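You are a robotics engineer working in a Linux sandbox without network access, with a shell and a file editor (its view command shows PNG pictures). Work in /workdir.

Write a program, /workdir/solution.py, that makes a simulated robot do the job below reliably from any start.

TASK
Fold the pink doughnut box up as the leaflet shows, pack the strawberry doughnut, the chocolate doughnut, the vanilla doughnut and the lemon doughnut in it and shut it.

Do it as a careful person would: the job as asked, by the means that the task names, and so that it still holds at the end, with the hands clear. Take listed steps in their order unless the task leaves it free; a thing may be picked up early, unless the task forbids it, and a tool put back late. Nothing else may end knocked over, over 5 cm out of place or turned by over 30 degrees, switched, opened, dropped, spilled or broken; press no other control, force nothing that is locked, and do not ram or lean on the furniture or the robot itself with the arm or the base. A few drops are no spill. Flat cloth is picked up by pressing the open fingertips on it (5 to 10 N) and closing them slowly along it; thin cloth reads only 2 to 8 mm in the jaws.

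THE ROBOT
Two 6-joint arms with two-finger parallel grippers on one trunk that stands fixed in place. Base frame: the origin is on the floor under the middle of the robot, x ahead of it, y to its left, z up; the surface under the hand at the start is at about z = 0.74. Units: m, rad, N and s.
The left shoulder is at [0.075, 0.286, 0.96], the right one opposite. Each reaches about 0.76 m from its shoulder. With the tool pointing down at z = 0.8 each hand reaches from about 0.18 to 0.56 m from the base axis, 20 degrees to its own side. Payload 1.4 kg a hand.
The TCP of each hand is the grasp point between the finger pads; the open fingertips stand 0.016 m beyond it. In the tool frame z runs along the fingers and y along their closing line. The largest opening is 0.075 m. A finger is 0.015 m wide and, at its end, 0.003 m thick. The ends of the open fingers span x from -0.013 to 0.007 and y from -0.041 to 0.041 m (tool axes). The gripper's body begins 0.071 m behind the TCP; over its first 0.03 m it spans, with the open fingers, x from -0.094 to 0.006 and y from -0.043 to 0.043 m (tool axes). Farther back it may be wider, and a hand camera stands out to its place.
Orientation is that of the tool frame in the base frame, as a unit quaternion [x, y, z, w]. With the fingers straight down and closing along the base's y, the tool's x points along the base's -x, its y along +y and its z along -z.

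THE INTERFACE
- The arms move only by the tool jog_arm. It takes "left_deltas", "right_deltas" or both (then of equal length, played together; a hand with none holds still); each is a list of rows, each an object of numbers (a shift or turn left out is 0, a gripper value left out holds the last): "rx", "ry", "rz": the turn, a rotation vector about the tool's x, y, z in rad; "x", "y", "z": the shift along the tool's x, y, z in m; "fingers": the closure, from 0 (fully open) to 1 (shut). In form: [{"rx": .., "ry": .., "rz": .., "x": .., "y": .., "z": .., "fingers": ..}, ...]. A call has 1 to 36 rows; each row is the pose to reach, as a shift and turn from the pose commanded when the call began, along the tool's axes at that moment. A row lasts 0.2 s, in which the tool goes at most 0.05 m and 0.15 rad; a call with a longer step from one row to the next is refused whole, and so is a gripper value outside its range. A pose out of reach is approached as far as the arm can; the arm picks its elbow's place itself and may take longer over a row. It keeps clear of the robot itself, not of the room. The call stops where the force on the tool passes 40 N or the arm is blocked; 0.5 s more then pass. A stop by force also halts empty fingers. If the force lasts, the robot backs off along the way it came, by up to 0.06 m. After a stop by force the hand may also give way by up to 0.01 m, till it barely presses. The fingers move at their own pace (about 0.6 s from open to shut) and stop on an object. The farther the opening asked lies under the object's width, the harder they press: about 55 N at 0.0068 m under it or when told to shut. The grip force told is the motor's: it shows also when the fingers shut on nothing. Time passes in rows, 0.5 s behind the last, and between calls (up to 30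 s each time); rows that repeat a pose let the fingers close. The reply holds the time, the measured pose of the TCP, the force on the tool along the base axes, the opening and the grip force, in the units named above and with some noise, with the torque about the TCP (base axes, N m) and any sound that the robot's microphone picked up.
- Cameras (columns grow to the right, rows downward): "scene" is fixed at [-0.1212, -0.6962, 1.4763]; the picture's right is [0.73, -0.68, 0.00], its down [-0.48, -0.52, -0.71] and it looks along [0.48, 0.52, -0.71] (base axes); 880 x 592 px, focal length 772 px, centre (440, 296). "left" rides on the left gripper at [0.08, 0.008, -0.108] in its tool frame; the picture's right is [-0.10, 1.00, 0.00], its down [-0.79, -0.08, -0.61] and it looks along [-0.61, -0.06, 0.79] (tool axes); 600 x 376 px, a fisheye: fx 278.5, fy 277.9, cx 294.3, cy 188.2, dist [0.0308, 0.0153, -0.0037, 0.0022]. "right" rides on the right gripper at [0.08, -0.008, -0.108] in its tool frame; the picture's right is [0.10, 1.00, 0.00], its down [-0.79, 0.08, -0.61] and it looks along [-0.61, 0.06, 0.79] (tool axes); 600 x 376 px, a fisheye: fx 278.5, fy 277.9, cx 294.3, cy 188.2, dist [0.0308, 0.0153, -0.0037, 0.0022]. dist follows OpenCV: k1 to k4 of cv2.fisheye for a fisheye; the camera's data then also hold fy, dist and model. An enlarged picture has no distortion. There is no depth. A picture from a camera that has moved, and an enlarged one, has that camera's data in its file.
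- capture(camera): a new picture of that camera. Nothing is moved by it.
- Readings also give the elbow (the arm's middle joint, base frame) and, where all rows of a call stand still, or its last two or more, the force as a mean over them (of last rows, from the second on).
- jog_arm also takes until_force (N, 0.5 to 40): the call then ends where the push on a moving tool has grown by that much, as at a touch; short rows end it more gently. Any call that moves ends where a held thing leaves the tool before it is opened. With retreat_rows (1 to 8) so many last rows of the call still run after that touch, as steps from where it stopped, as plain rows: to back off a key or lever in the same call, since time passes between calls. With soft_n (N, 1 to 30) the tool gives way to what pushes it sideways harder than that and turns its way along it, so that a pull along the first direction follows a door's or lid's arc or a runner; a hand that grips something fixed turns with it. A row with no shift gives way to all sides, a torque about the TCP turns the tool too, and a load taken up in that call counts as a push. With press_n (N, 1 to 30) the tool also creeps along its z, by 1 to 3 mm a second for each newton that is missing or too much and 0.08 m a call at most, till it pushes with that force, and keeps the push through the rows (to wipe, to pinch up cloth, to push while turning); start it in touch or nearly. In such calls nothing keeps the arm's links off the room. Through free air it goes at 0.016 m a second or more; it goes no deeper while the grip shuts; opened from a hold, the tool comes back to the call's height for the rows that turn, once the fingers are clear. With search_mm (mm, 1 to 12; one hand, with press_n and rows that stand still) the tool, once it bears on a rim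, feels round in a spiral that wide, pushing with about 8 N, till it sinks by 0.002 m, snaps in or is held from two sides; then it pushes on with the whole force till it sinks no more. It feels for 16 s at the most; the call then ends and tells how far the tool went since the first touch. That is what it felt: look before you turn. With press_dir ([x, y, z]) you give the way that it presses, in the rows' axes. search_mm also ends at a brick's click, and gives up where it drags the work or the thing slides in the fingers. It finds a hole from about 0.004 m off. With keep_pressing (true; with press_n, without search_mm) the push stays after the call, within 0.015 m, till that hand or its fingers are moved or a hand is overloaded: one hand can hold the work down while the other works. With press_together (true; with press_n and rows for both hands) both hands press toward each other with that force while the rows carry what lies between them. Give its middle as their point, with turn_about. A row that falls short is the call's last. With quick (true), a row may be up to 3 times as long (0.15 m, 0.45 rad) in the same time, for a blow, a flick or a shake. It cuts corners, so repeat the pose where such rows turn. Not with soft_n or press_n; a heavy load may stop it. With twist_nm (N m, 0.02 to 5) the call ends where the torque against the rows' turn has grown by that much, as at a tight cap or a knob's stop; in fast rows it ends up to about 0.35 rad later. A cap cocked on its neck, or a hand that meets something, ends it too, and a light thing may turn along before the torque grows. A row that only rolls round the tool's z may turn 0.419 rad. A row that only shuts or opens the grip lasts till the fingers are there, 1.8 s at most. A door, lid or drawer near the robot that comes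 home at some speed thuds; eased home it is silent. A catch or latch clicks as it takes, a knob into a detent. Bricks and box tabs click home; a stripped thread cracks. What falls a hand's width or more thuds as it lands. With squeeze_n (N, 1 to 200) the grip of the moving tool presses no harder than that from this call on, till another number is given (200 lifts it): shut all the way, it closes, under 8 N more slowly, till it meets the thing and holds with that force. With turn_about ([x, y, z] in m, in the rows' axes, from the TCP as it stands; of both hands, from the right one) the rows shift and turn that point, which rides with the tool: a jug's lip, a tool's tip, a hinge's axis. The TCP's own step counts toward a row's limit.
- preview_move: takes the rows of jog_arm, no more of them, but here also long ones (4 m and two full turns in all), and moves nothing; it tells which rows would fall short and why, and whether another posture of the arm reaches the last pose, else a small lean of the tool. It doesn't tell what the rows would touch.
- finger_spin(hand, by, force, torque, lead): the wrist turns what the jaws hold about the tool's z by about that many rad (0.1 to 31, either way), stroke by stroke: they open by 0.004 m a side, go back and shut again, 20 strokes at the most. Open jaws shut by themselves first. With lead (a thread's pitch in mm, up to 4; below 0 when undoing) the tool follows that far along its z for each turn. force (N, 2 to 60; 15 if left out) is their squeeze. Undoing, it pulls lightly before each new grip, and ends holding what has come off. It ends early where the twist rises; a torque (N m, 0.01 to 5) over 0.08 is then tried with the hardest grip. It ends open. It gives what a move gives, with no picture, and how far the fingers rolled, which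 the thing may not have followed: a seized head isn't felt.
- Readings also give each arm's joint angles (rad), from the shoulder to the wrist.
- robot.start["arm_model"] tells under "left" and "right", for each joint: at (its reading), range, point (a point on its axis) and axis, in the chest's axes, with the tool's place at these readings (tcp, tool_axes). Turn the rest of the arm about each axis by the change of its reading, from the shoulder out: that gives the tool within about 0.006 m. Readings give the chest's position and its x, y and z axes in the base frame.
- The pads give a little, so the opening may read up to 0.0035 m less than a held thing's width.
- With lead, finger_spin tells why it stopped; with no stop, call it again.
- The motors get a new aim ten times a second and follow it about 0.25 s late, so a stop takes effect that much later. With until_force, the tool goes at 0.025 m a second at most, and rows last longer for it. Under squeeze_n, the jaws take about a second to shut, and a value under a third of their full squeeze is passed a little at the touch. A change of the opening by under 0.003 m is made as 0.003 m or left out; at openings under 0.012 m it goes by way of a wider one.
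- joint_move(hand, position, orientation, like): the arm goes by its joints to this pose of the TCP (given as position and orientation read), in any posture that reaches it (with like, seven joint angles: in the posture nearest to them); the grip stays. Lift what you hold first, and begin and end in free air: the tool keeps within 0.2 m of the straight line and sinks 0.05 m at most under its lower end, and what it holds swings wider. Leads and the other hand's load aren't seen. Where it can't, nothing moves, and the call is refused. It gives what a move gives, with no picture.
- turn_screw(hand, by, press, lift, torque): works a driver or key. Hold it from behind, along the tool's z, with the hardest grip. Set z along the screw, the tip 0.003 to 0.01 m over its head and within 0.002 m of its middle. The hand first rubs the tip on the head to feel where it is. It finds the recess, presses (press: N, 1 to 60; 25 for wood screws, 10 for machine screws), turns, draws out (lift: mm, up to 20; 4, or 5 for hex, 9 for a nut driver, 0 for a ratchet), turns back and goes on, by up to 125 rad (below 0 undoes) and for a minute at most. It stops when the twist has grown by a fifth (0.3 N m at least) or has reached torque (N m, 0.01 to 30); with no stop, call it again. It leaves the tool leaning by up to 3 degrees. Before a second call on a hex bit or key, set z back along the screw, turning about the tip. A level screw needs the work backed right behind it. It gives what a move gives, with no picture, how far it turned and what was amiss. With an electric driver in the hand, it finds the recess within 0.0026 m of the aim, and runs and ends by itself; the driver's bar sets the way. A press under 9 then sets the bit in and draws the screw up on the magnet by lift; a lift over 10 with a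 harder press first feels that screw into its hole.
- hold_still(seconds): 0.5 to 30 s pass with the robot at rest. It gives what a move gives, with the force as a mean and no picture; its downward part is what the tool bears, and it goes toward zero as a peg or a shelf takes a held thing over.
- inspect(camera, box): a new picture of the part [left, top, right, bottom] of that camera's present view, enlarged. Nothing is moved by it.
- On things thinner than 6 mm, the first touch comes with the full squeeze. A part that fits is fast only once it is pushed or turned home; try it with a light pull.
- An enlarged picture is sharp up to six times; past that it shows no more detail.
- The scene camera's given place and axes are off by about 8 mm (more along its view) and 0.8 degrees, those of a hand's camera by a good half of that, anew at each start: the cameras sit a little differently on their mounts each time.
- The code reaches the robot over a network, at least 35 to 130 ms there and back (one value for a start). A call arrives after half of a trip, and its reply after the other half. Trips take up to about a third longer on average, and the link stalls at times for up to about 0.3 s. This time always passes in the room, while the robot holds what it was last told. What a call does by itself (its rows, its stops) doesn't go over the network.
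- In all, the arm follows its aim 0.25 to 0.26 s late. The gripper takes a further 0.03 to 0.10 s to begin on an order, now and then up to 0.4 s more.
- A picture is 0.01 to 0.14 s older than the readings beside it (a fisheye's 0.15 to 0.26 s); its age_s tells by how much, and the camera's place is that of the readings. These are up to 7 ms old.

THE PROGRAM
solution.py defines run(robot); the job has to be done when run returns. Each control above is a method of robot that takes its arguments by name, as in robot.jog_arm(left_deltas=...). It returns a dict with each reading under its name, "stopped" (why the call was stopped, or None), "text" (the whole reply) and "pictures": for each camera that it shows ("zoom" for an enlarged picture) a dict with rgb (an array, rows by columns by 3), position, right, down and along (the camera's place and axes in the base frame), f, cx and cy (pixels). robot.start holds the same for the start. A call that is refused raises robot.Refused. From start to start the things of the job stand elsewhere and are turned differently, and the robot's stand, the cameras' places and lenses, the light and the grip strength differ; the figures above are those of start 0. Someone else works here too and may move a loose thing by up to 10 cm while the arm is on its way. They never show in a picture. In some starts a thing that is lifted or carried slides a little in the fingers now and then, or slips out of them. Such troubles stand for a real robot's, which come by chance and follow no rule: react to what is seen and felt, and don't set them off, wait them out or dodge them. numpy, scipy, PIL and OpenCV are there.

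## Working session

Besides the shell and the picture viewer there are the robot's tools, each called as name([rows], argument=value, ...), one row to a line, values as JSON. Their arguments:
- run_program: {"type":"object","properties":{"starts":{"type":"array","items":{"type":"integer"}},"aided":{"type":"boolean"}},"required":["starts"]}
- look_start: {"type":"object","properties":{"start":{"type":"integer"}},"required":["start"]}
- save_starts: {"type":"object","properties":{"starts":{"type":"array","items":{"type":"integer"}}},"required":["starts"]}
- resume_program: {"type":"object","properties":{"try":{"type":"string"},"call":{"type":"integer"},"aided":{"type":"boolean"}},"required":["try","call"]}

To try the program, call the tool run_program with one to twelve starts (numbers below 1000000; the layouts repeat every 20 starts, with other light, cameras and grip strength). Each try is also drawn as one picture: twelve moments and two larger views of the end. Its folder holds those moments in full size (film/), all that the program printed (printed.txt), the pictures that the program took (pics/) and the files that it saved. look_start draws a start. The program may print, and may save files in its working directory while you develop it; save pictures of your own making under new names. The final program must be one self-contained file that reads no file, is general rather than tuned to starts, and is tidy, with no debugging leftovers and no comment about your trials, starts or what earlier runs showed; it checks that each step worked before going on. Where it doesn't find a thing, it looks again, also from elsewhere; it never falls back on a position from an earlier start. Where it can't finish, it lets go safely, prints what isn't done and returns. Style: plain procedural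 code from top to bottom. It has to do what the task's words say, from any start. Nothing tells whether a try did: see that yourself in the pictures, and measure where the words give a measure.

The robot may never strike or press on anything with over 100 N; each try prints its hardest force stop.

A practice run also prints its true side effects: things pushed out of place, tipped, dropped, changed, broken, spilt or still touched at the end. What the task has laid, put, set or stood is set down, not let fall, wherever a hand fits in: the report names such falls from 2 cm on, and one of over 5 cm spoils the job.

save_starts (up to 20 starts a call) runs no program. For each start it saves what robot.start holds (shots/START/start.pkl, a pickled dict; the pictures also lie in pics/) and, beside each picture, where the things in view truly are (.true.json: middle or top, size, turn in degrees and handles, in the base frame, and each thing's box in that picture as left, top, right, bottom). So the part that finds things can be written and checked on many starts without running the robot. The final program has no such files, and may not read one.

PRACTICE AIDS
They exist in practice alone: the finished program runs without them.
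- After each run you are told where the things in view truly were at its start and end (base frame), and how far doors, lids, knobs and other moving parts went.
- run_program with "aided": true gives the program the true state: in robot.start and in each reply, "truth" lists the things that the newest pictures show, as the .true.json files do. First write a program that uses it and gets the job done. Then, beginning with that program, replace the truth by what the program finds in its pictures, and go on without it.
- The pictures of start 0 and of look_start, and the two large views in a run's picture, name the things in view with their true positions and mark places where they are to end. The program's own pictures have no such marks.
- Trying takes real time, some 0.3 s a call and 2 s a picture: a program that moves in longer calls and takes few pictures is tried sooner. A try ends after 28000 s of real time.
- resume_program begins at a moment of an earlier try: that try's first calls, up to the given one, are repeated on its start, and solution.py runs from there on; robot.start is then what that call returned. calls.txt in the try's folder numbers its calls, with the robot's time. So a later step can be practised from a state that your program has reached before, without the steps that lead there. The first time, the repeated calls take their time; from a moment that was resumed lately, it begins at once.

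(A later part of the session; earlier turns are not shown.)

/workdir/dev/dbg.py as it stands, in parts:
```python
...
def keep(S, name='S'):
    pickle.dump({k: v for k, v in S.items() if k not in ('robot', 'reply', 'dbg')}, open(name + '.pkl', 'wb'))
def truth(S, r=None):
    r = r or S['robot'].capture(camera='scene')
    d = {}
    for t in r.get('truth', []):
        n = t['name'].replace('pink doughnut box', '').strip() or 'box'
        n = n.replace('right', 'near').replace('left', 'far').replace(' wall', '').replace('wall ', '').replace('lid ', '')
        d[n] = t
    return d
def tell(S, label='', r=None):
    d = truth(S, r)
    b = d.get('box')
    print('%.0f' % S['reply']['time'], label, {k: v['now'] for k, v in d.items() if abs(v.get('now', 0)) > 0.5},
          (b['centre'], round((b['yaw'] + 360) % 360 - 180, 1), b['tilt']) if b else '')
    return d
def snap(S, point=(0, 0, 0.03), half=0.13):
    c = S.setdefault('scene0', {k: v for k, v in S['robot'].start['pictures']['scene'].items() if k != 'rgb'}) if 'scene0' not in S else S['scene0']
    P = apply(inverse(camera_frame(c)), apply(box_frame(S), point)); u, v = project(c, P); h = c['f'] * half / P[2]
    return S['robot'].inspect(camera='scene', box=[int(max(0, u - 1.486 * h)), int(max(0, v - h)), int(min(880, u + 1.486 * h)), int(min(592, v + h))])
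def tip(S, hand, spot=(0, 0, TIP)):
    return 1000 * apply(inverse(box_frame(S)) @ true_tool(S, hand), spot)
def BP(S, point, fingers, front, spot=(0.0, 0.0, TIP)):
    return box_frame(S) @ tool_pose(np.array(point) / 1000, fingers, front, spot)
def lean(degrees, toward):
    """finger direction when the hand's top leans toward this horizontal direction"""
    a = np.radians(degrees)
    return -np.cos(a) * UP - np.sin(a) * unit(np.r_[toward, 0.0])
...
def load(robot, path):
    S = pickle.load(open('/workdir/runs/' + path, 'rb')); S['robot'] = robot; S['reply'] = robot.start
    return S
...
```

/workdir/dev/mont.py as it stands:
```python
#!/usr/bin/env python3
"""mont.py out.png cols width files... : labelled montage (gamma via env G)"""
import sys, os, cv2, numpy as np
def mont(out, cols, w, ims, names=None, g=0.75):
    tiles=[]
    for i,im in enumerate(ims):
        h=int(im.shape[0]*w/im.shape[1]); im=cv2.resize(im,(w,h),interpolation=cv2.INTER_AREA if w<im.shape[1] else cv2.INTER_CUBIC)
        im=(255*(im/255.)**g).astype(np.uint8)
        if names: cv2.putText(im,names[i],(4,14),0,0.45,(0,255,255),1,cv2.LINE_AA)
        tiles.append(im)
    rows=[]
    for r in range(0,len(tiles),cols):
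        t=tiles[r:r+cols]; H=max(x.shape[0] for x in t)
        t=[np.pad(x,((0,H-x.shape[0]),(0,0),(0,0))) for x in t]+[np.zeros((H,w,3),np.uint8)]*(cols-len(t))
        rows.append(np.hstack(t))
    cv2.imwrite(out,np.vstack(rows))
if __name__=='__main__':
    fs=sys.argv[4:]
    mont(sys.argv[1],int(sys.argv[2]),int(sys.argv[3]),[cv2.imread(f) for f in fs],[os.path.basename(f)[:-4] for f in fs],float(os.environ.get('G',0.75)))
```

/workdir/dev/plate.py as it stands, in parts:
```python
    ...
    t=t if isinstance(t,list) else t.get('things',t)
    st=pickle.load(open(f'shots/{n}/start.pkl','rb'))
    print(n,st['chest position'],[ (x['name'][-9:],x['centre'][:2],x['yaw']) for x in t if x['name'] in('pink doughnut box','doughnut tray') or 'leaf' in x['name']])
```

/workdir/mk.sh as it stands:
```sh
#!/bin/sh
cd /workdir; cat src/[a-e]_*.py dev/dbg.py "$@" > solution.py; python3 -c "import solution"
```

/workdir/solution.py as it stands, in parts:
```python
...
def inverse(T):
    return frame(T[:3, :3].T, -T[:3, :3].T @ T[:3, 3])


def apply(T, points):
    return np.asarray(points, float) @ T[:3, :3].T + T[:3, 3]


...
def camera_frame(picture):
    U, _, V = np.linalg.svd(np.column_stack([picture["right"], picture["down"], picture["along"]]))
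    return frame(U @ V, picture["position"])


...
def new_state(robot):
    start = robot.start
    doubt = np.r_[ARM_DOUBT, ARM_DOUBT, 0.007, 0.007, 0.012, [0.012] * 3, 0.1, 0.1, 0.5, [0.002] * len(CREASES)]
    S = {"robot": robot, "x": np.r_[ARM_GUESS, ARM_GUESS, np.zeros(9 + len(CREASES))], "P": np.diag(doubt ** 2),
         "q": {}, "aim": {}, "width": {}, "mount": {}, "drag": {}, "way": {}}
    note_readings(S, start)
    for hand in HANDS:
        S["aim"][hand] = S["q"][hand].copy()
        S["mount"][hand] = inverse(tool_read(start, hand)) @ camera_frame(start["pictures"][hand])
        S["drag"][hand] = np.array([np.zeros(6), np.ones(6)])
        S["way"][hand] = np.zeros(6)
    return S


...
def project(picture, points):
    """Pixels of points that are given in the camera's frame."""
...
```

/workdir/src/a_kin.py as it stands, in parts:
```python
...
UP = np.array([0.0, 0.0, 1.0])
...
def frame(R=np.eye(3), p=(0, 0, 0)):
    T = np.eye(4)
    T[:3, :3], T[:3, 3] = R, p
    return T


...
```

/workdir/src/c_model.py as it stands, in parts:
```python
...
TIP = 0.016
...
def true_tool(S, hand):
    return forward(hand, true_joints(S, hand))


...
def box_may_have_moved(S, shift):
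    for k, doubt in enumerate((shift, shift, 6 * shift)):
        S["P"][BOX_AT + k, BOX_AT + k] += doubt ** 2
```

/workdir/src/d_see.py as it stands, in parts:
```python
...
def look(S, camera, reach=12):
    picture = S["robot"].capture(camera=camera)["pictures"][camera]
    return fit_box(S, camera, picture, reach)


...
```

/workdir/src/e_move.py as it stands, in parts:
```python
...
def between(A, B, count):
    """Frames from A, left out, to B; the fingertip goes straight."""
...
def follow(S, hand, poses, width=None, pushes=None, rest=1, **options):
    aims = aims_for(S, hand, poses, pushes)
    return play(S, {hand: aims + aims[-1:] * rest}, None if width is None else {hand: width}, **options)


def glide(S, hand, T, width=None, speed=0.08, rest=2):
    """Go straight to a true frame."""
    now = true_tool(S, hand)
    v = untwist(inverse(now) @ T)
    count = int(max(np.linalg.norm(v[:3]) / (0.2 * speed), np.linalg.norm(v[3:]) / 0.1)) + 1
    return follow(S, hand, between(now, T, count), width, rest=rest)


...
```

run_program(starts=[2], aided=true)

```text
start 2: the program ran to its end; ended at 56 s after 32 calls; force stops 0; side effects: doughnut box left side is still touched; picture: runs/007_start2/film.png
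truly, at the start (base frame, m): pink doughnut box middle [0.439, -0.141, 0.741], turned 176.0 degrees; strawberry doughnut middle [0.399, 0.247, 0.755], turned 175.0 degrees; pink doughnut box inside top [0.439, -0.143, 0.743], turned 176.0 degrees; chocolate doughnut middle [0.392, 0.162, 0.755], turned -114.0 degrees; vanilla doughnut middle [0.484, 0.241, 0.754], turned -44.0 degrees; lemon doughnut middle [0.477, 0.156, 0.755], turned 25.0 degrees; pink doughnut box right side middle [0.324, -0.133, 0.741], turned to 0.0 degrees (shut 90.0, open 0.0); doughnut tray middle [0.438, 0.201, 0.745], turned -94.0 degrees; pink doughnut box right front ear middle [0.333, -0.01, 0.741], turned to -0.0 degrees (shut 90.0, open 0.0); pink doughnut box right back ear middle [0.315, -0.252, 0.741], turned to 0.0 degrees (shut 90.0, open 0.0); pink doughnut box inner wall middle [0.452, 0.034, 0.741], turned to 0.0 degrees (shut 90.0, open 0.0); pink doughnut box front wall middle [0.448, -0.021, 0.741], turned to -0.0 degrees (shut 90.0, open 0.0); pink doughnut box wall top middle [0.45, 0.007, 0.741], turned to 0.0 degrees (shut 90.0, open 0.0); pink doughnut box back wall middle [0.43, -0.261, 0.741], turned to 0.0 degrees (shut 90.0, open 0.0); pink doughnut box left side middle [0.555, -0.149, 0.741], turned to 0.0 degrees (shut 90.0, open 0.0); pink doughnut box right lid wing middle [0.316, -0.372, 0.741], turned to 0.0 degrees (shut 90.0, open 0.0)
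truly, at the end (base frame, m): pink doughnut box middle [0.429, -0.139, 0.741], turned 177.0 degrees; strawberry doughnut middle [0.399, 0.247, 0.755], turned 175.0 degrees; pink doughnut box inside top [0.429, -0.141, 0.743], turned 177.0 degrees; chocolate doughnut middle [0.392, 0.162, 0.755], turned -114.0 degrees; vanilla doughnut middle [0.484, 0.241, 0.754], turned -44.0 degrees; lemon doughnut middle [0.477, 0.156, 0.755], turned 25.0 degrees; pink doughnut box left side middle [0.544, -0.145, 0.741], turned to -0.0 degrees (shut 90.0, open 0.0); pink doughnut box left back ear middle [0.537, -0.265, 0.742], turned to 0.1 degrees (shut 90.0, open 0.0); pink doughnut box left front ear middle [0.551, -0.023, 0.742], turned to 0.1 degrees (shut 90.0, open 0.0); pink doughnut box back wall middle [0.422, -0.26, 0.741], turned to 0.0 degrees (shut 90.0, open 0.0); pink doughnut box front wall middle [0.435, -0.019, 0.742], turned to 0.0 degrees (shut 90.0, open 0.0); pink doughnut box wall top middle [0.437, 0.009, 0.742], turned to -0.0 degrees (shut 90.0, open 0.0); doughnut box leaflet middle [0.744, -0.088, 0.873], turned -99.0 degrees; pink doughnut box inner wall middle [0.438, 0.036, 0.742], turned to -0.0 degrees (shut 90.0, open 0.0); pink doughnut box right side middle [0.313, -0.133, 0.742], turned to 0.0 degrees (shut 90.0, open 0.0); pink doughnut box left lid wing middle [0.521, -0.384, 0.742], turned to 0.0 degrees (shut 90.0, open 0.0)
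truly, parts that move: pink doughnut box right side turns from 90 (shut) to 0 (open) degrees: 0 at the start, 0 to 0 on the way, 0 at the end; pink doughnut box right front ear turns from 90 (shut) to 0 (open) degrees: -0 at the start, -0 to -0 on the way, -0 at the end; pink doughnut box right back ear turns from 90 (shut) to 0 (open) degrees: 0 at the start, 0 to 0 on the way, 0 at the end; pink doughnut box inner wall turns from 90 (shut) to 0 (open) degrees: 0 at the start, 0 to 0 on the way, -0 at the end; pink doughnut box front wall turns from 90 (shut) to 0 (open) degrees: -0 at the start, -0 to -0 on the way, 0 at the end; pink doughnut box wall top turns from 90 (shut) to 0 (open) degrees: 0 at the start, 0 to 0 on the way, -0 at the end; pink doughnut box back wall turns from 90 (shut) to 0 (open) degrees: 0 at the start, 0 to 0 on the way, 0 at the end; pink doughnut box left side turns from 90 (shut) to 0 (open) degrees: 0 at the start, 0 to 0 on the way, -0 at the end
left 0.9433333333333334
right 0.9496221662468514
scene 0.7706855791962175
no reach left 0
left 1 miss [-2.9  1.7 -0.3] 0.97 [ 9.1  2.9 -2.8] True
no reach left 2
left 3 miss [-0.1  1.5 -0.8] 0.87 [ 0.2  0.9 -0.1] True
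[  5.8 -20.9  12.  -36.4 -44.6 -50.7  -2.2  -2.2  -6.7   3.9  -7.2   2.6] [[-0.1  0.5 -2.2 -0.2 -0.   0.6]
 [ 1.   1.   1.   1.1  1.   1.2]]
right 0 miss [ 0.7 -2.8 -1.1] 0.98 [ 0.2 -2.5 -3.5] 
right 1 miss [-1.9 -1.4 -2.5] 0.91 [1.4 2.4 3.6] True
no reach right 2
right 3 miss [-0.1  1.6  0.1] 0.89 [-0.2  0.4  0.1] True
[ 12.5   0.3  -7.9 -12.6 -39.9  -0.9   0.6  -1.8  -4.9   1.6   2.    1.6] [[ 0.2 -1.5  0.4 -0.1  1.  -0.2]
 [ 1.3  1.   1.   1.   1.1  1.1]]
[ 443.  -143.   -75.1]
[np.float64(0.76), np.float64(0.98), np.float64(0.64), np.float64(0.27), np.float64(-0.17), np.float64(-1.92), np.float64(-0.01), np.float64(0.86), np.float64(0.96), np.float64(0.92)]
34  {} ([0.439, -0.141, 0.741], -4.0, 0)
down [66.2 -4.6  2.4] [136.1  -4.2  -1.1] [-3.3, -0.8, 14.0]
shut w 36.4 4.0 [93.6 -4.  -0.1] [130.   -4.   -0.5] [2.8, 1.1, 12.7]
40  {} ([0.436, -0.141, 0.741], -4.0, 0)
3 w 0.0 39.4 [90.9 -4.5  0.9] [90.9 -4.5  0.9] [2.2, 0.3, 8.5]
42  {} ([0.433, -0.142, 0.741], -4.0, 0)
8 w 0.0 39.4 [89.4 -4.3  1.1] [89.4 -4.3  1.1] [5.4, -0.3, 8.9]
44  {} ([0.433, -0.142, 0.741], -4.0, 0)
15 w 0.0 39.0 [89.5 -4.1  1.1] [89.5 -4.1  1.1] [5.4, -0.7, 8.5]
45  {} ([0.433, -0.142, 0.741], -4.0, 0)
25 w 0.0 39.4 [89.1 -4.   1.5] [89.1 -4.   1.5] [3.7, -1.1, 8.2]
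47  {} ([0.433, -0.142, 0.741], -4.0, 0)
35 w 0.0 39.7 [88.9 -3.9  2. ] [88.9 -3.9  2. ] [4.4, -2.0, 6.8]
48  {} ([0.432, -0.142, 0.741], -4.0, 0)
open w 69.5 0.0 [85.4  0.1  2.5] [141.4  -1.   43.6] [-1.4, -1.4, 8.0]
50  {} ([0.429, -0.139, 0.741], -3.0, 0)
50 wait {} ([0.429, -0.139, 0.741], -3.0, 0)
```

```bash
cd /workdir && ls runs/007_start2/pics | grep zoom.png | tail -4; G=0.6 python3 dev/mont.py pics/a.png 2 600 $(ls runs/007_start2/pics/*zoom.png | tail -4); cat runs/007_start2/calls.txt | tail -16
```

```text
026_zoom.png
029_zoom.png
032_zoom.png
037_zoom.png
17 33.6 s jog_arm
18 33.7 s capture
19 34.0 s capture
20 36.4 s jog_arm
21 36.6 s inspect
22 39.6 s jog_arm
23 39.7 s inspect
24 42.4 s jog_arm
25 43.8 s jog_arm
26 43.9 s inspect
27 45.4 s jog_arm
28 46.8 s jog_arm
29 48.2 s jog_arm
30 48.4 s inspect
31 49.8 s jog_arm
32 55.4 s hold_still
```

View /workdir/pics/a.png

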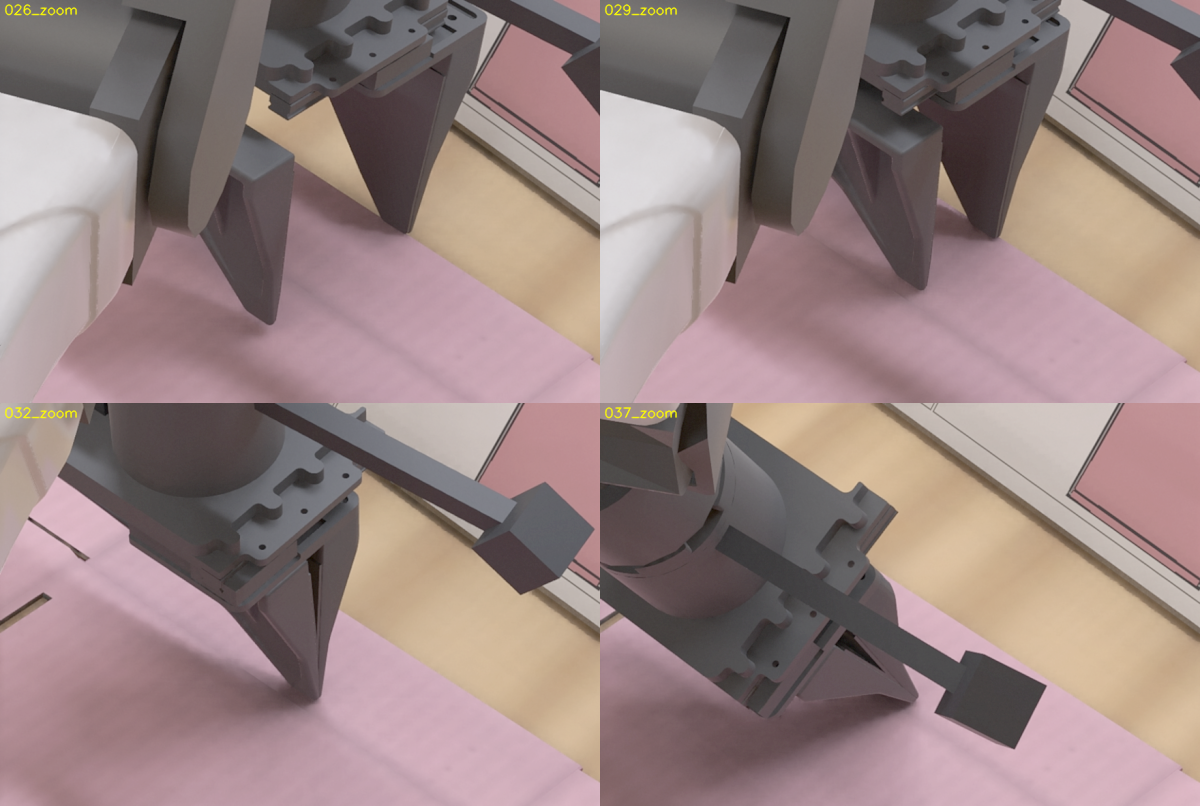

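```bash
cd /workdir && cat > dev/exp4.py <<'E'
def pinch(S, h, s, phi, w, a=14, Y=0, dz=0):
    f = lean(phi, (-s, 0)); y = np.cross(f, (0, -1, 0)); inner = -s * np.sign(y[0])
    spot = (0, inner * (w / 2), TIP)
    return BP(S, (s * (91.5 - a), Y, 3 + dz), f, (0, -1, 0), spot), spot
def rep(S, h, label):
    r = S['reply']; b = truth(S, r).get('box')
    print(label, tip(S, h), r[h + '_wrist_force'], 'lead', 1000 * (S['aim'][h] - S['q'][h]), b['centre'][:2] if b else '')
def run(robot):
    S = load(robot, '007_start2/S.pkl'); h = 'right'
    robot.capture(camera='scene')
    P = lambda x, y, z: BP(S, (x, y, z), -UP, (0, -1, 0))
    rep(S, h, 'start')
    glide(S, h, P(0, 0, 30), 0.0); rep(S, h, 'z30')
    glide(S, h, P(0, 0, 6), 0.0); rep(S, h, 'z6')
    glide(S, h, P(0, 0, 2), 0.0); rep(S, h, 'z2')
    for F in (2, 4, 6, 9, 12):
        follow(S, h, [P(0, 0, 2)], pushes=[-F * UP]); rep(S, h, F)
    for x in (-10, -20, -30, -10, 10):
        follow(S, h, [P(x, 0, 2)] * 2, pushes=[-12 * UP] * 2); rep(S, h, 'x%d' % x)
    for y in (-10, -20, -30):
        follow(S, h, [P(10, y, 2)] * 2, pushes=[-12 * UP] * 2); rep(S, h, 'y%d' % y)
    follow(S, h, [P(10, -30, 2)] * 2); rep(S, h, 'rel')
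    glide(S, h, P(10, -30, 20), 0.0); rep(S, h, 'up')
E
./mk.sh dev/exp4.py
```

```text
(no output)
```

resume_program(try="007_start2", call=19, aided=true)

```text
start 2: the program ran to its end; ended at 57 s after 19 calls; force stops 0; side effects: none; picture: runs/008_start2/film.png
truly, at the start (base frame, m): pink doughnut box middle [0.439, -0.141, 0.741], turned 176.0 degrees; strawberry doughnut middle [0.399, 0.247, 0.755], turned 175.0 degrees; pink doughnut box inside top [0.439, -0.143, 0.743], turned 176.0 degrees; chocolate doughnut middle [0.392, 0.162, 0.755], turned -114.0 degrees; vanilla doughnut middle [0.484, 0.241, 0.754], turned -44.0 degrees; lemon doughnut middle [0.477, 0.156, 0.755], turned 25.0 degrees; pink doughnut box right side middle [0.324, -0.133, 0.741], turned to 0.0 degrees (shut 90.0, open 0.0); doughnut tray middle [0.438, 0.201, 0.745], turned -94.0 degrees; pink doughnut box right front ear middle [0.333, -0.01, 0.741], turned to -0.0 degrees (shut 90.0, open 0.0); pink doughnut box right back ear middle [0.315, -0.252, 0.741], turned to 0.0 degrees (shut 90.0, open 0.0); pink doughnut box inner wall middle [0.452, 0.034, 0.741], turned to 0.0 degrees (shut 90.0, open 0.0); pink doughnut box front wall middle [0.448, -0.021, 0.741], turned to -0.0 degrees (shut 90.0, open 0.0); pink doughnut box wall top middle [0.45, 0.007, 0.741], turned to 0.0 degrees (shut 90.0, open 0.0); pink doughnut box back wall middle [0.43, -0.261, 0.741], turned to 0.0 degrees (shut 90.0, open 0.0); pink doughnut box left side middle [0.555, -0.149, 0.741], turned to 0.0 degrees (shut 90.0, open 0.0); pink doughnut box right lid wing middle [0.316, -0.372, 0.741], turned to 0.0 degrees (shut 90.0, open 0.0)
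truly, at the end (base frame, m): pink doughnut box middle [0.436, -0.145, 0.742], turned 176.0 degrees; strawberry doughnut middle [0.399, 0.247, 0.755], turned 175.0 degrees; pink doughnut box inside top [0.436, -0.147, 0.743], turned 176.0 degrees; chocolate doughnut middle [0.392, 0.162, 0.755], turned -114.0 degrees; vanilla doughnut middle [0.484, 0.241, 0.754], turned -44.0 degrees; lemon doughnut middle [0.477, 0.156, 0.755], turned 25.0 degrees; pink doughnut box back wall middle [0.427, -0.265, 0.741], turned to -0.0 degrees (shut 90.0, open 0.0); pink doughnut box left side middle [0.551, -0.153, 0.742], turned to 0.0 degrees (shut 90.0, open 0.0); pink doughnut box right side middle [0.32, -0.137, 0.742], turned to 0.0 degrees (shut 90.0, open 0.0); pink doughnut box left back ear middle [0.543, -0.273, 0.742], turned to 0.0 degrees (shut 90.0, open 0.0); pink doughnut box front wall middle [0.444, -0.024, 0.742], turned to 0.0 degrees (shut 90.0, open 0.0); pink doughnut box right back ear middle [0.312, -0.257, 0.742], turned to 0.0 degrees (shut 90.0, open 0.0); pink doughnut box wall top middle [0.446, 0.003, 0.742], turned to -0.0 degrees (shut 90.0, open 0.0); pink doughnut box left front ear middle [0.559, -0.031, 0.742], turned to 0.0 degrees (shut 90.0, open 0.0); pink doughnut box right front ear middle [0.329, -0.015, 0.742], turned to 0.0 degrees (shut 90.0, open 0.0); pink doughnut box inner wall middle [0.448, 0.03, 0.742], turned to -0.0 degrees (shut 90.0, open 0.0)
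truly, parts that move: pink doughnut box right side turns from 90 (shut) to 0 (open) degrees: 0 at the start, 0 to 0 on the way, 0 at the end; pink doughnut box right front ear turns from 90 (shut) to 0 (open) degrees: -0 at the start, -0 to -0 on the way, 0 at the end; pink doughnut box right back ear turns from 90 (shut) to 0 (open) degrees: 0 at the start, 0 to 0 on the way, 0 at the end; pink doughnut box inner wall turns from 90 (shut) to 0 (open) degrees: 0 at the start, 0 to 0 on the way, -0 at the end; pink doughnut box front wall turns from 90 (shut) to 0 (open) degrees: -0 at the start, -0 to -0 on the way, 0 at the end; pink doughnut box wall top turns from 90 (shut) to 0 (open) degrees: 0 at the start, 0 to 0 on the way, -0 at the end; pink doughnut box back wall turns from 90 (shut) to 0 (open) degrees: 0 at the start, 0 to 0 on the way, -0 at the end; pink doughnut box left side turns from 90 (shut) to 0 (open) degrees: 0 at the start, 0 to 0 on the way, 0 at the end
start [100.5  -7.2  39.7] [0.9, -0.2, 0.2] lead [  7.7  62.2 -94.7  51.6 -12.7   6.8] [0.439, -0.141]
z30 [-1.9 -1.7 27.2] [4.7, 1.4, -1.9] lead [  7.3 -28.   12.1 -13.6 -13.6  -9. ] [0.439, -0.141]
z6 [-2.2 -2.   5.2] [0.4, 0.4, 1.4] lead [  7.1  24.4   0.   -5.7 -12.8  -5.2] [0.439, -0.141]
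z2 [-0.4 -0.9  2.6] [-4.6, -3.0, 1.2] lead [  6.7  19.9 -12.7 -15.5 -11.1   2.3] [0.439, -0.141]
2 [-0.2 -0.8  2.4] [-2.6, -1.5, 2.8] lead [  6.4  30.   -6.1 -16.3  -1.9   7.9] [0.439, -0.141]
4 [-0.3 -0.8  2.1] [-2.8, -2.3, 4.8] lead [  6.7  39.3  -1.  -18.4   6.5  -0.3] [0.439, -0.141]
6 [-0.5 -0.7  1.9] [0.7, -0.6, 7.3] lead [  5.9  49.7   3.8 -18.2  11.3 -14.5] [0.439, -0.141]
9 [-0.9 -0.6  1.6] [-1.9, -1.1, 9.7] lead [  6.1  64.5   7.  -20.2  20.9 -12.3] [0.439, -0.141]
12 [-1.3 -0.3  1.1] [-3.6, -1.1, 13.2] lead [  4.   75.9  15.4 -22.8  29.1  -8.7] [0.439, -0.141]
x-10 [-1.8 -0.4  1.7] [3.6, 0.5, 10.1] lead [  9.5  28.4  54.   -4.8  53.1 -14. ] [0.439, -0.141]
x-20 [-2.8 -0.9  1.9] [5.6, -0.2, 9.7] lead [ 15.9  27.3  53.1  24.1  79.8 -21.1] [0.439, -0.141]
x-30 [-11.8   0.3   2.1] [5.8, 0.8, 7.9] lead [ 14.2  30.   46.2  57.7  81.6 -24.2] [0.433, -0.139]
x-10 [-9.8  1.6  1.1] [-2.7, -0.6, 12.3] lead [-11.3  74.1  18.1   4.2  58.5  13.2] [0.433, -0.139]
x10 [-9.   1.5  0.9] [-5.8, -0.1, 14.3] lead [-20.7  77.   15.8 -54.3  26.9  21.4] [0.433, -0.139]
y-10 [-7.9  0.3  1.8] [0.5, 4.5, 11.9] lead [-28.6  41.1  37.4 -54.1 -16.   28.1] [0.433, -0.139]
y-20 [-7.6 -0.3  1.8] [1.3, 6.5, 12.2] lead [-36.9  39.8  44.1 -45.2 -39.2  33.9] [0.433, -0.139]
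y-30 [-5.2 -5.3  1.9] [0.6, 6.8, 12.0] lead [-39.1  41.4  43.9 -31.5 -51.8  29.6] [0.435, -0.143]
rel [  8.8 -30.9   3. ] [-1.6, -0.8, 0.6] lead [ -3.5  16.4  15.7 -20.9 -15.8  10.6] [0.436, -0.145]
up [ 11.7 -29.2  19.5] [-0.8, 0.0, -2.1] lead [ -0.8 -33.7   6.1  -1.9 -12.5  10.5] [0.436, -0.145]
```

```bash
cd /workdir
cat > dev/exp5.py <<'E'
def pinch(S, h, s, phi, w, a=14, Y=0, dz=0):
    f = lean(phi, (-s, 0)); y = np.cross(f, (0, -1, 0)); inner = -s * np.sign(y[0])
    spot = (0, inner * (w / 2), TIP)
    return BP(S, (s * (91.5 - a), Y, 3 + dz), f, (0, -1, 0), spot), spot
def run(robot):
    S = load(robot, '007_start2/S.pkl'); h = 'right'; s = -1
    T, spot = pinch(S, h, s, -2.5, 0.07); other = (0, -spot[1], TIP)
    glide(S, h, frame(p=(0, 0, 0.04)) @ T, 0.07); look(S, h); tell(S)
    T, spot = pinch(S, h, s, -2.5, 0.07)
    follow(S, h, between(true_tool(S, h), T, 6) + [T] * 2, pushes=[np.zeros(3)] * 6 + [-6 * UP, -12 * UP])
    print('down', tip(S, h, spot), tip(S, h, other), S['reply'][h + '_wrist_force']); snap(S, (s * 0.11, 0, 0.02), 0.07)
    T, spot = pinch(S, h, s, -2.5, 0.0615)
    follow(S, h, [T] * 8, 0.0, pushes=[-12 * UP] * 8, squeeze_n=4)
    def report(label):
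        w = S['width'][h]; k = np.sign(spot[1])
        print(label, 'w %.1f' % (w * 1000), S['reply'][h + '_gripper_force'], tip(S, h, (0, k * w / 2, TIP)), tip(S, h, (0, -k * w / 2, TIP)), S['reply'][h + '_wrist_force']); tell(S, '', S['reply'])
    report('shut'); snap(S, (s * 0.11, 0, 0.02), 0.07)
    last = -2.5
    for phi in (3, 8, 15, 22, 30):
        follow(S, h, [pinch(S, h, s, p, S['width'][h])[0] for p in np.linspace(last, phi, 4)[1:]], pushes=[-12 * UP] * 3); last = phi
        report(phi)
        if phi in (8, 30): snap(S, (s * 0.11, 0, 0.02), 0.07)
    follow(S, h, [pinch(S, h, s, last, 0.07)[0]] * 3, 0.07, pushes=[-12 * UP] * 3); report('open')
    tell(S, 'wait', robot.hold_still(seconds=5))
E
./mk.sh dev/exp5.py
```

```text
(no output)
```

resume_program(try="007_start2", call=19, aided=true)

```text
start 2: the program ran to its end; ended at 59 s after 16 calls; force stops 0; side effects: doughnut box is still touched; picture: runs/009_start2/film.png
truly, at the start (base frame, m): pink doughnut box middle [0.439, -0.141, 0.741], turned 176.0 degrees; strawberry doughnut middle [0.399, 0.247, 0.755], turned 175.0 degrees; pink doughnut box inside top [0.439, -0.143, 0.743], turned 176.0 degrees; chocolate doughnut middle [0.392, 0.162, 0.755], turned -114.0 degrees; vanilla doughnut middle [0.484, 0.241, 0.754], turned -44.0 degrees; lemon doughnut middle [0.477, 0.156, 0.755], turned 25.0 degrees; pink doughnut box right side middle [0.324, -0.133, 0.741], turned to 0.0 degrees (shut 90.0, open 0.0); doughnut tray middle [0.438, 0.201, 0.745], turned -94.0 degrees; pink doughnut box right front ear middle [0.333, -0.01, 0.741], turned to -0.0 degrees (shut 90.0, open 0.0); pink doughnut box right back ear middle [0.315, -0.252, 0.741],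 turned to 0.0 degrees (shut 90.0, open 0.0); pink doughnut box inner wall middle [0.452, 0.034, 0.741], turned to 0.0 degrees (shut 90.0, open 0.0); pink doughnut box front wall middle [0.448, -0.021, 0.741], turned to -0.0 degrees (shut 90.0, open 0.0); pink doughnut box wall top middle [0.45, 0.007, 0.741], turned to 0.0 degrees (shut 90.0, open 0.0); pink doughnut box back wall middle [0.43, -0.261, 0.741], turned to 0.0 degrees (shut 90.0, open 0.0); pink doughnut box left side middle [0.555, -0.149, 0.741], turned to 0.0 degrees (shut 90.0, open 0.0); pink doughnut box right lid wing middle [0.316, -0.372, 0.741], turned to 0.0 degrees (shut 90.0, open 0.0)
truly, at the end (base frame, m): pink doughnut box middle [0.433, -0.139, 0.741], turned 177.0 degrees; strawberry doughnut middle [0.399, 0.247, 0.755], turned 175.0 degrees; pink doughnut box inside top [0.432, -0.141, 0.743], turned 177.0 degrees; chocolate doughnut middle [0.392, 0.162, 0.755], turned -114.0 degrees; vanilla doughnut middle [0.484, 0.241, 0.754], turned -44.0 degrees; lemon doughnut middle [0.477, 0.156, 0.755], turned 25.0 degrees; pink doughnut box right side middle [0.317, -0.133, 0.742], turned to 0.0 degrees (shut 90.0, open 0.0); pink doughnut box right back ear middle [0.31, -0.253, 0.742], turned to 0.0 degrees (shut 90.0, open 0.0); pink doughnut box right front ear middle [0.324, -0.01, 0.742], turned to 0.0 degrees (shut 90.0, open 0.0); pink doughnut box back wall middle [0.425, -0.26, 0.741], turned to 0.0 degrees (shut 90.0, open 0.0); pink doughnut box front wall middle [0.44, -0.019, 0.742], turned to 0.0 degrees (shut 90.0, open 0.0); pink doughnut box wall top middle [0.441, 0.009, 0.742], turned to -0.0 degrees (shut 90.0, open 0.0); pink doughnut box inner wall middle [0.443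, 0.035, 0.742], turned to -0.0 degrees (shut 90.0, open 0.0); pink doughnut box left side middle [0.548, -0.146, 0.742], turned to 0.0 degrees (shut 90.0, open 0.0); pink doughnut box right lid wing middle [0.313, -0.372, 0.742], turned to 0.0 degrees (shut 90.0, open 0.0); pink doughnut box left back ear middle [0.541, -0.266, 0.742], turned to 0.0 degrees (shut 90.0, open 0.0)
truly, parts that move: pink doughnut box right side turns from 90 (shut) to 0 (open) degrees: 0 at the start, 0 to 6.4 on the way, 0 at the end; pink doughnut box right front ear turns from 90 (shut) to 0 (open) degrees: -0 at the start, -0 to -0 on the way, 0 at the end; pink doughnut box right back ear turns from 90 (shut) to 0 (open) degrees: 0 at the start, 0 to 0 on the way, 0 at the end; pink doughnut box inner wall turns from 90 (shut) to 0 (open) degrees: 0 at the start, 0 to 0 on the way, -0 at the end; pink doughnut box front wall turns from 90 (shut) to 0 (open) degrees: -0 at the start, -0 to -0 on the way, 0 at the end; pink doughnut box wall top turns from 90 (shut) to 0 (open) degrees: 0 at the start, 0 to 0 on the way, -0 at the end; pink doughnut box back wall turns from 90 (shut) to 0 (open) degrees: 0 at the start, 0 to 0 on the way, 0 at the end; pink doughnut box left side turns from 90 (shut) to 0 (open) degrees: 0 at the start, 0 to 0 on the way, 0 at the end
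38  {} ([0.439, -0.141, 0.741], -4.0, 0)
down [-81.8  -1.5   2. ] [-151.8   -1.3   -0.4] [-1.4, 0.9, 16.2]
shut w 58.6 3.1 [-83.4  -1.1   1.9] [-141.9   -1.3   -0.1] [-4.6, 0.1, 13.9]
43  {} ([0.438, -0.141, 0.741], -4.0, 0)
3 w 56.6 5.6 [-84.5  -0.9   2. ] [-141.    -1.1    5.7] [-4.5, 0.5, 12.1]
45  {'near side': 6.4} ([0.438, -0.141, 0.741], -4.0, 0)
8 w 42.5 0.1 [-86.6  -0.9   2.4] [-128.7   -1.2    8.8] [-1.9, -0.1, 10.7]
47  {} ([0.437, -0.14, 0.741], -4.0, 0)
15 w 17.0 0.0 [-91.   -1.1   3. ] [-107.4   -1.2    7.6] [-2.2, 0.0, 8.8]
49  {} ([0.435, -0.14, 0.741], -4.0, 0)
22 w 0.0 16.6 [-93.2  -1.1   2.6] [-93.2  -1.1   2.6] [-3.3, 0.0, 8.7]
50  {} ([0.432, -0.139, 0.741], -3.0, 0)
30 w 0.0 16.8 [-92.7  -1.5   2.4] [-92.7  -1.5   2.4] [-2.4, 0.2, 9.3]
52  {} ([0.432, -0.139, 0.741], -3.0, 0)
open w 69.5 0.1 [-93.   -0.1   2.9] [-150.9    0.2   41.3] [3.7, 2.9, 8.2]
53  {} ([0.432, -0.139, 0.741], -3.0, 0)
53 wait {} ([0.433, -0.139, 0.741], -3.0, 0)
```

```bash
cd /workdir && cat > dev/exp6.py <<'E'
def pinch(S, h, s, phi, w, a=14, Y=0, dz=0):
    f = lean(phi, (-s, 0)); y = np.cross(f, (0, -1, 0)); inner = -s * np.sign(y[0])
    spot = (0, inner * (w / 2), TIP)
    return BP(S, (s * (91.5 - a), Y, 3 + dz), f, (0, -1, 0), spot), spot
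def trial(S, h, s, sq, N, phis):
    T, spot = pinch(S, h, s, -3, 0.073, 18); other = (0, -spot[1], TIP)
    glide(S, h, frame(p=(0, 0, 0.06)) @ T, 0.073); box_may_have_moved(S, 0.005); look(S, h, 28); d = tell(S)
    if d['near side']['now'] > 10: return
    T, spot = pinch(S, h, s, -3, 0.073, 18)
    follow(S, h, between(true_tool(S, h), T, 6) + [T] * 2, pushes=[np.zeros(3)] * 6 + [-6 * UP, -12 * UP])
    T, spot = pinch(S, h, s, -3, 0.065, 18)
    follow(S, h, [T] * 7, 0.0, pushes=[-N * UP] * 7, squeeze_n=sq)
    def report(label):
        w = S['width'][h]; k = np.sign(spot[1]); d = truth(S, S['reply'])
        print(label, 'w %.1f' % (w * 1000), S['reply'][h + '_gripper_force'], tip(S, h, (0, k * w / 2, TIP))[::2], tip(S, h, (0, -k * w / 2, TIP))[::2], S['reply'][h + '_wrist_force'], d['near side']['now'])
        return d['near side']['now']
    report('shut')
    last = -3
    for phi in phis:
        a = 91.5 + tip(S, h, (0, np.sign(spot[1]) * S['width'][h] / 2, TIP))[0]
        follow(S, h, [pinch(S, h, s, p, S['width'][h], a)[0] for p in np.linspace(last, phi, 4)[1:]], pushes=[-N * UP] * 3); last = phi
        if report(phi) < 0.3 and phi > 3: break
    snap(S, (s * 0.11, 0, 0.02), 0.07)
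    follow(S, h, [pinch(S, h, s, last, 0.07, a)[0]] * 3, 0.07, pushes=[-N * UP] * 3, squeeze_n=200); report('open')
    follow(S, h, [pinch(S, h, s, last, 0.07, a)[0]] * 2)
def run(robot):
    S = load(robot, '007_start2/S.pkl'); h = 'right'; s = -1
    trial(S, h, s, 8, 18, (1, 4, 7, 11, 16, 22, 30))
    trial(S, h, s, 13, 24, (1, 4, 7, 11, 16, 22, 30))
E
./mk.sh dev/exp6.py
```

```text
(no output)
```

resume_program(try="007_start2", call=19, aided=true)

```text
start 2: the program ran to its end; ended at 73 s after 27 calls; force stops 0; side effects: doughnut box is still touched; picture: runs/010_start2/film.png
truly, at the start (base frame, m): pink doughnut box middle [0.439, -0.141, 0.741], turned 176.0 degrees; strawberry doughnut middle [0.399, 0.247, 0.755], turned 175.0 degrees; pink doughnut box inside top [0.439, -0.143, 0.743], turned 176.0 degrees; chocolate doughnut middle [0.392, 0.162, 0.755], turned -114.0 degrees; vanilla doughnut middle [0.484, 0.241, 0.754], turned -44.0 degrees; lemon doughnut middle [0.477, 0.156, 0.755], turned 25.0 degrees; pink doughnut box right side middle [0.324, -0.133, 0.741], turned to 0.0 degrees (shut 90.0, open 0.0); doughnut tray middle [0.438, 0.201, 0.745], turned -94.0 degrees; pink doughnut box right front ear middle [0.333, -0.01, 0.741], turned to -0.0 degrees (shut 90.0, open 0.0); pink doughnut box right back ear middle [0.315, -0.252, 0.741], turned to 0.0 degrees (shut 90.0, open 0.0); pink doughnut box inner wall middle [0.452, 0.034, 0.741], turned to 0.0 degrees (shut 90.0, open 0.0); pink doughnut box front wall middle [0.448, -0.021, 0.741], turned to -0.0 degrees (shut 90.0, open 0.0); pink doughnut box wall top middle [0.45, 0.007, 0.741], turned to 0.0 degrees (shut 90.0, open 0.0); pink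 doughnut box back wall middle [0.43, -0.261, 0.741], turned to 0.0 degrees (shut 90.0, open 0.0); pink doughnut box left side middle [0.555, -0.149, 0.741], turned to 0.0 degrees (shut 90.0, open 0.0); pink doughnut box right lid wing middle [0.316, -0.372, 0.741], turned to 0.0 degrees (shut 90.0, open 0.0)
truly, at the end (base frame, m): pink doughnut box middle [0.428, -0.139, 0.741], turned 177.0 degrees; strawberry doughnut middle [0.399, 0.247, 0.755], turned 175.0 degrees; pink doughnut box inside top [0.428, -0.14, 0.743], turned 177.0 degrees; chocolate doughnut middle [0.392, 0.162, 0.755], turned -114.0 degrees; vanilla doughnut middle [0.484, 0.241, 0.754], turned -44.0 degrees; lemon doughnut middle [0.477, 0.156, 0.755], turned 25.0 degrees; pink doughnut box right side middle [0.313, -0.133, 0.745], turned to 9.0 degrees (shut 90.0, open 0.0); pink doughnut box right back ear middle [0.307, -0.253, 0.745], turned to 0.0 degrees (shut 90.0, open 0.0); pink doughnut box right front ear middle [0.319, -0.011, 0.745], turned to 0.0 degrees (shut 90.0, open 0.0); pink doughnut box front wall middle [0.434, -0.018, 0.742], turned to 0.1 degrees (shut 90.0, open 0.0); pink doughnut box back wall middle [0.422, -0.259, 0.742], turned to 0.0 degrees (shut 90.0, open 0.0); pink doughnut box wall top middle [0.435, 0.009, 0.742], turned to -0.0 degrees (shut 90.0, open 0.0); pink doughnut box inner wall middle [0.436, 0.036, 0.742], turned to -0.0 degrees (shut 90.0, open 0.0); pink doughnut box left side middle [0.543, -0.144, 0.742], turned to 0.0 degrees (shut 90.0, open 0.0); pink doughnut box right lid wing middle [0.31, -0.373, 0.742], turned to 0.0 degrees (shut 90.0, open 0.0); pink doughnut box left back ear middle [0.537, -0.265, 0.742], turned to 0.0 degrees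 (shut 90.0, open 0.0)
truly, parts that move: pink doughnut box right side turns from 90 (shut) to 0 (open) degrees: 0 at the start, 0 to 23 on the way, 9 at the end; pink doughnut box right front ear turns from 90 (shut) to 0 (open) degrees: -0 at the start, -0 to -0 on the way, 0 at the end; pink doughnut box right back ear turns from 90 (shut) to 0 (open) degrees: 0 at the start, 0 to 0 on the way, 0 at the end; pink doughnut box inner wall turns from 90 (shut) to 0 (open) degrees: 0 at the start, 0 to 0 on the way, -0 at the end; pink doughnut box front wall turns from 90 (shut) to 0 (open) degrees: -0 at the start, -0 to 0.1 on the way, 0.1 at the end; pink doughnut box wall top turns from 90 (shut) to 0 (open) degrees: 0 at the start, 0 to 0 on the way, -0 at the end; pink doughnut box back wall turns from 90 (shut) to 0 (open) degrees: 0 at the start, 0 to 0 on the way, 0 at the end; pink doughnut box left side turns from 90 (shut) to 0 (open) degrees: 0 at the start, 0 to 0 on the way, 0 at the end
38  {} ([0.439, -0.141, 0.741], -4.0, 0)
shut w 60.9 10.8 [-81.2   1.3] [-142.    -0.8] [-4.9, -0.3, 20.2] 0.0
1 w 60.8 10.2 [-81.4   1.6] [-142.2    1.9] [-3.1, -0.7, 16.4] 2.9
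4 w 60.7 9.8 [-81.1   1.8] [-141.7    5.3] [-3.4, 0.8, 16.6] 7.0
7 w 60.5 8.6 [-81.1   1.7] [-141.2    8.6] [-4.0, 0.9, 15.9] 11.2
11 w 56.6 0.1 [-81.8   1.8] [-137.5   12.1] [-0.7, 0.9, 14.6] 0.1
open w 69.5 0.1 [-81.5   2.3] [-149.7   15.7] [1.4, 1.6, 14.3] 0.1
53  {} ([0.437, -0.14, 0.742], -4.0, 0)
shut w 61.1 11.3 [-81.6   1.1] [-142.6   -1. ] [-4.6, 0.1, 26.1] 0.0
1 w 61.1 10.2 [-81.6   1.2] [-142.7    1. ] [-3.0, 0.9, 21.1] 2.3
4 w 60.9 9.6 [-81.5   1.4] [-142.3    4.5] [-3.7, 0.9, 21.1] 6.2
7 w 60.7 8.7 [-81.1   1.3] [-141.4    8. ] [-2.3, 0.9, 21.4] 10.7
11 w 60.2 14.1 [-80.9   1.7] [-140.1   12.4] [-3.8, 2.0, 21.4] 16.0
16 w 59.6 11.1 [-80.8   1.6] [-138.2   17.7] [-3.0, 1.6, 18.8] 23.0
22 w 35.1 0.1 [-85.9   1.9] [-118.5   14.8] [1.4, 2.0, 16.3] 9.0
30 w 11.1 0.2 [-89.7   2.2] [-99.4   7.6] [1.5, 1.1, 16.2] 9.0
open w 69.5 0.0 [-92.6   2.3] [-151.8   38.6] [4.7, 3.2, 16.4] 9.0
```

```bash
cd /workdir
python3 - <<'E'
import json,glob,pickle,cv2,numpy as np,sys
sys.path.insert(0,'.')
from solution import *
seen=set()
for n in range(20):
    for f in glob.glob(f'shots/{n}/pics/*.true.json'):
        t=json.load(open(f)); t=t if isinstance(t,list) else t.get('things',t)
        for x in t:
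            if 'leaf' in x['name'] and n not in seen: seen.add(n); print(n,{k:v for k,v in x.items() if k in('centre','size','yaw','tilt')})
tiles=[]
for n in range(20):
    s=pickle.load(open(f'shots/{n}/start.pkl','rb')); p=s['pictures']['scene']
    X,Y=np.meshgrid(np.linspace(0.95,0.0,200),np.linspace(0.6,-0.9,316),indexing='ij')
    P=apply(inverse(camera_frame(p)),np.stack([X,Y,0*X+0.74],-1)); uv=project(p,P).astype(np.float32)
    im=cv2.remap(p['rgb'][...,::-1].copy(),uv[...,0],uv[...,1],cv2.INTER_LINEAR)
    for y in (-0.2,-0.566): c=int((0.6-y)/1.5*316); im[::3,c]=(255,0,0)
    for x in (0.2,0.55): r=int((0.95-x)/0.95*200); im[r,::3]=(255,0,0)
    cv2.putText(im,str(n),(3,14),0,0.5,(0,255,255),1); tiles.append(im)
cv2.imwrite('pics/a.png',np.vstack([np.hstack(tiles[i:i+5]) for i in range(0,20,5)]))
E
```

```text
8 {'centre': [0.58, -0.177, 0.873], 'size': [0.42, 0.193, 0.265], 'yaw': -89.0, 'tilt': 0}
9 {'centre': [0.592, -0.199, 0.873], 'size': [0.42, 0.193, 0.265], 'yaw': -91.0, 'tilt': 0}
13 {'centre': [0.588, -0.013, 0.873], 'size': [0.42, 0.193, 0.265], 'yaw': -96.0, 'tilt': 0}
```

View /workdir/pics/a.png

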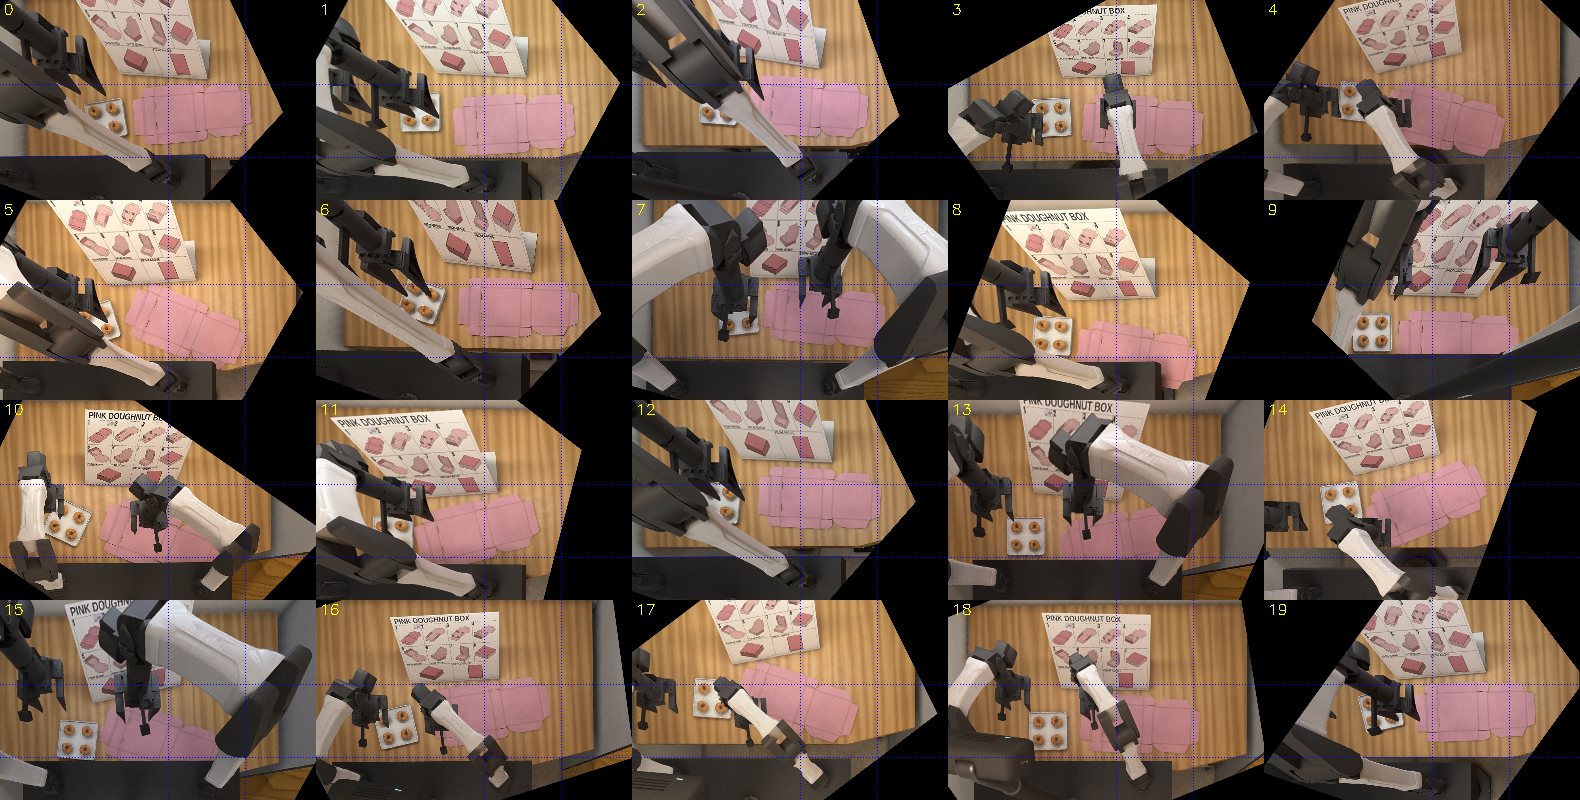

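```bash
cd /workdir
cat > dev/exp7.py <<'E'
def pinch(S, h, s, phi, w, a=14, Y=0, dz=0):
    f = lean(phi, (-s, 0)); y = np.cross(f, (0, -1, 0)); inner = -s * np.sign(y[0])
    spot = (0, inner * (w / 2), TIP)
    return BP(S, (s * (91.5 - a), Y, 3 + dz), f, (0, -1, 0), spot), spot
def trial(S, h, s, sq, N, phis, a0=14):
    T, spot = pinch(S, h, s, -3, 0.073, a0); other = (0, -spot[1], TIP)
    glide(S, h, frame(p=(0, 0, 0.06)) @ T, 0.073); box_may_have_moved(S, 0.003); d = tell(S)
    if d['near side']['now'] < 2: look(S, h, 28)
    T, spot = pinch(S, h, s, -3, 0.073, a0)
    follow(S, h, between(true_tool(S, h), T, 6) + [T] * 2, pushes=[np.zeros(3)] * 6 + [-6 * UP, -12 * UP])
    T, spot = pinch(S, h, s, -3, (a0 + 47) / 1000, a0)
    follow(S, h, [T] * 7, 0.0, pushes=[-N * UP] * 7, squeeze_n=sq)
    def report(label):
        w = S['width'][h]; k = np.sign(spot[1]); d = truth(S, S['reply'])
        print(label, 'w %.1f' % (w * 1000), S['reply'][h + '_gripper_force'], tip(S, h, (0, k * w / 2, TIP))[::2], tip(S, h, (0, -k * w / 2, TIP))[::2], S['reply'][h + '_wrist_force'], d['near side']['now'])
        return d['near side']['now']
    best = report('shut')
    last = -3
    for phi in phis:
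        a = 91.5 + tip(S, h, (0, np.sign(spot[1]) * S['width'][h] / 2, TIP))[0]
        follow(S, h, [pinch(S, h, s, p, S['width'][h], a)[0] for p in np.linspace(last, phi, 4)[1:]], pushes=[-N * UP] * 3); last = phi
        now = report(phi)
        if now < best: break
        best = now
    snap(S, (s * 0.11, 0, 0.02), 0.07)
    follow(S, h, [pinch(S, h, s, last, 0.07, a)[0]] * 3, 0.07, pushes=[-12 * UP] * 3, squeeze_n=200); report('open')
    follow(S, h, [pinch(S, h, s, last, 0.07, a)[0]] * 2)
def run(robot):
    S = load(robot, '007_start2/S.pkl'); h = 'right'; s = -1
    trial(S, h, s, 18, 28, (4, 11, 18, 25, 32))
    keep(S)
    trial(S, h, s, 14, 24, (8, 16, 24, 32), 20)
    keep(S, 'S2')
E
./mk.sh dev/exp7.py
```

```text
(no output)
```

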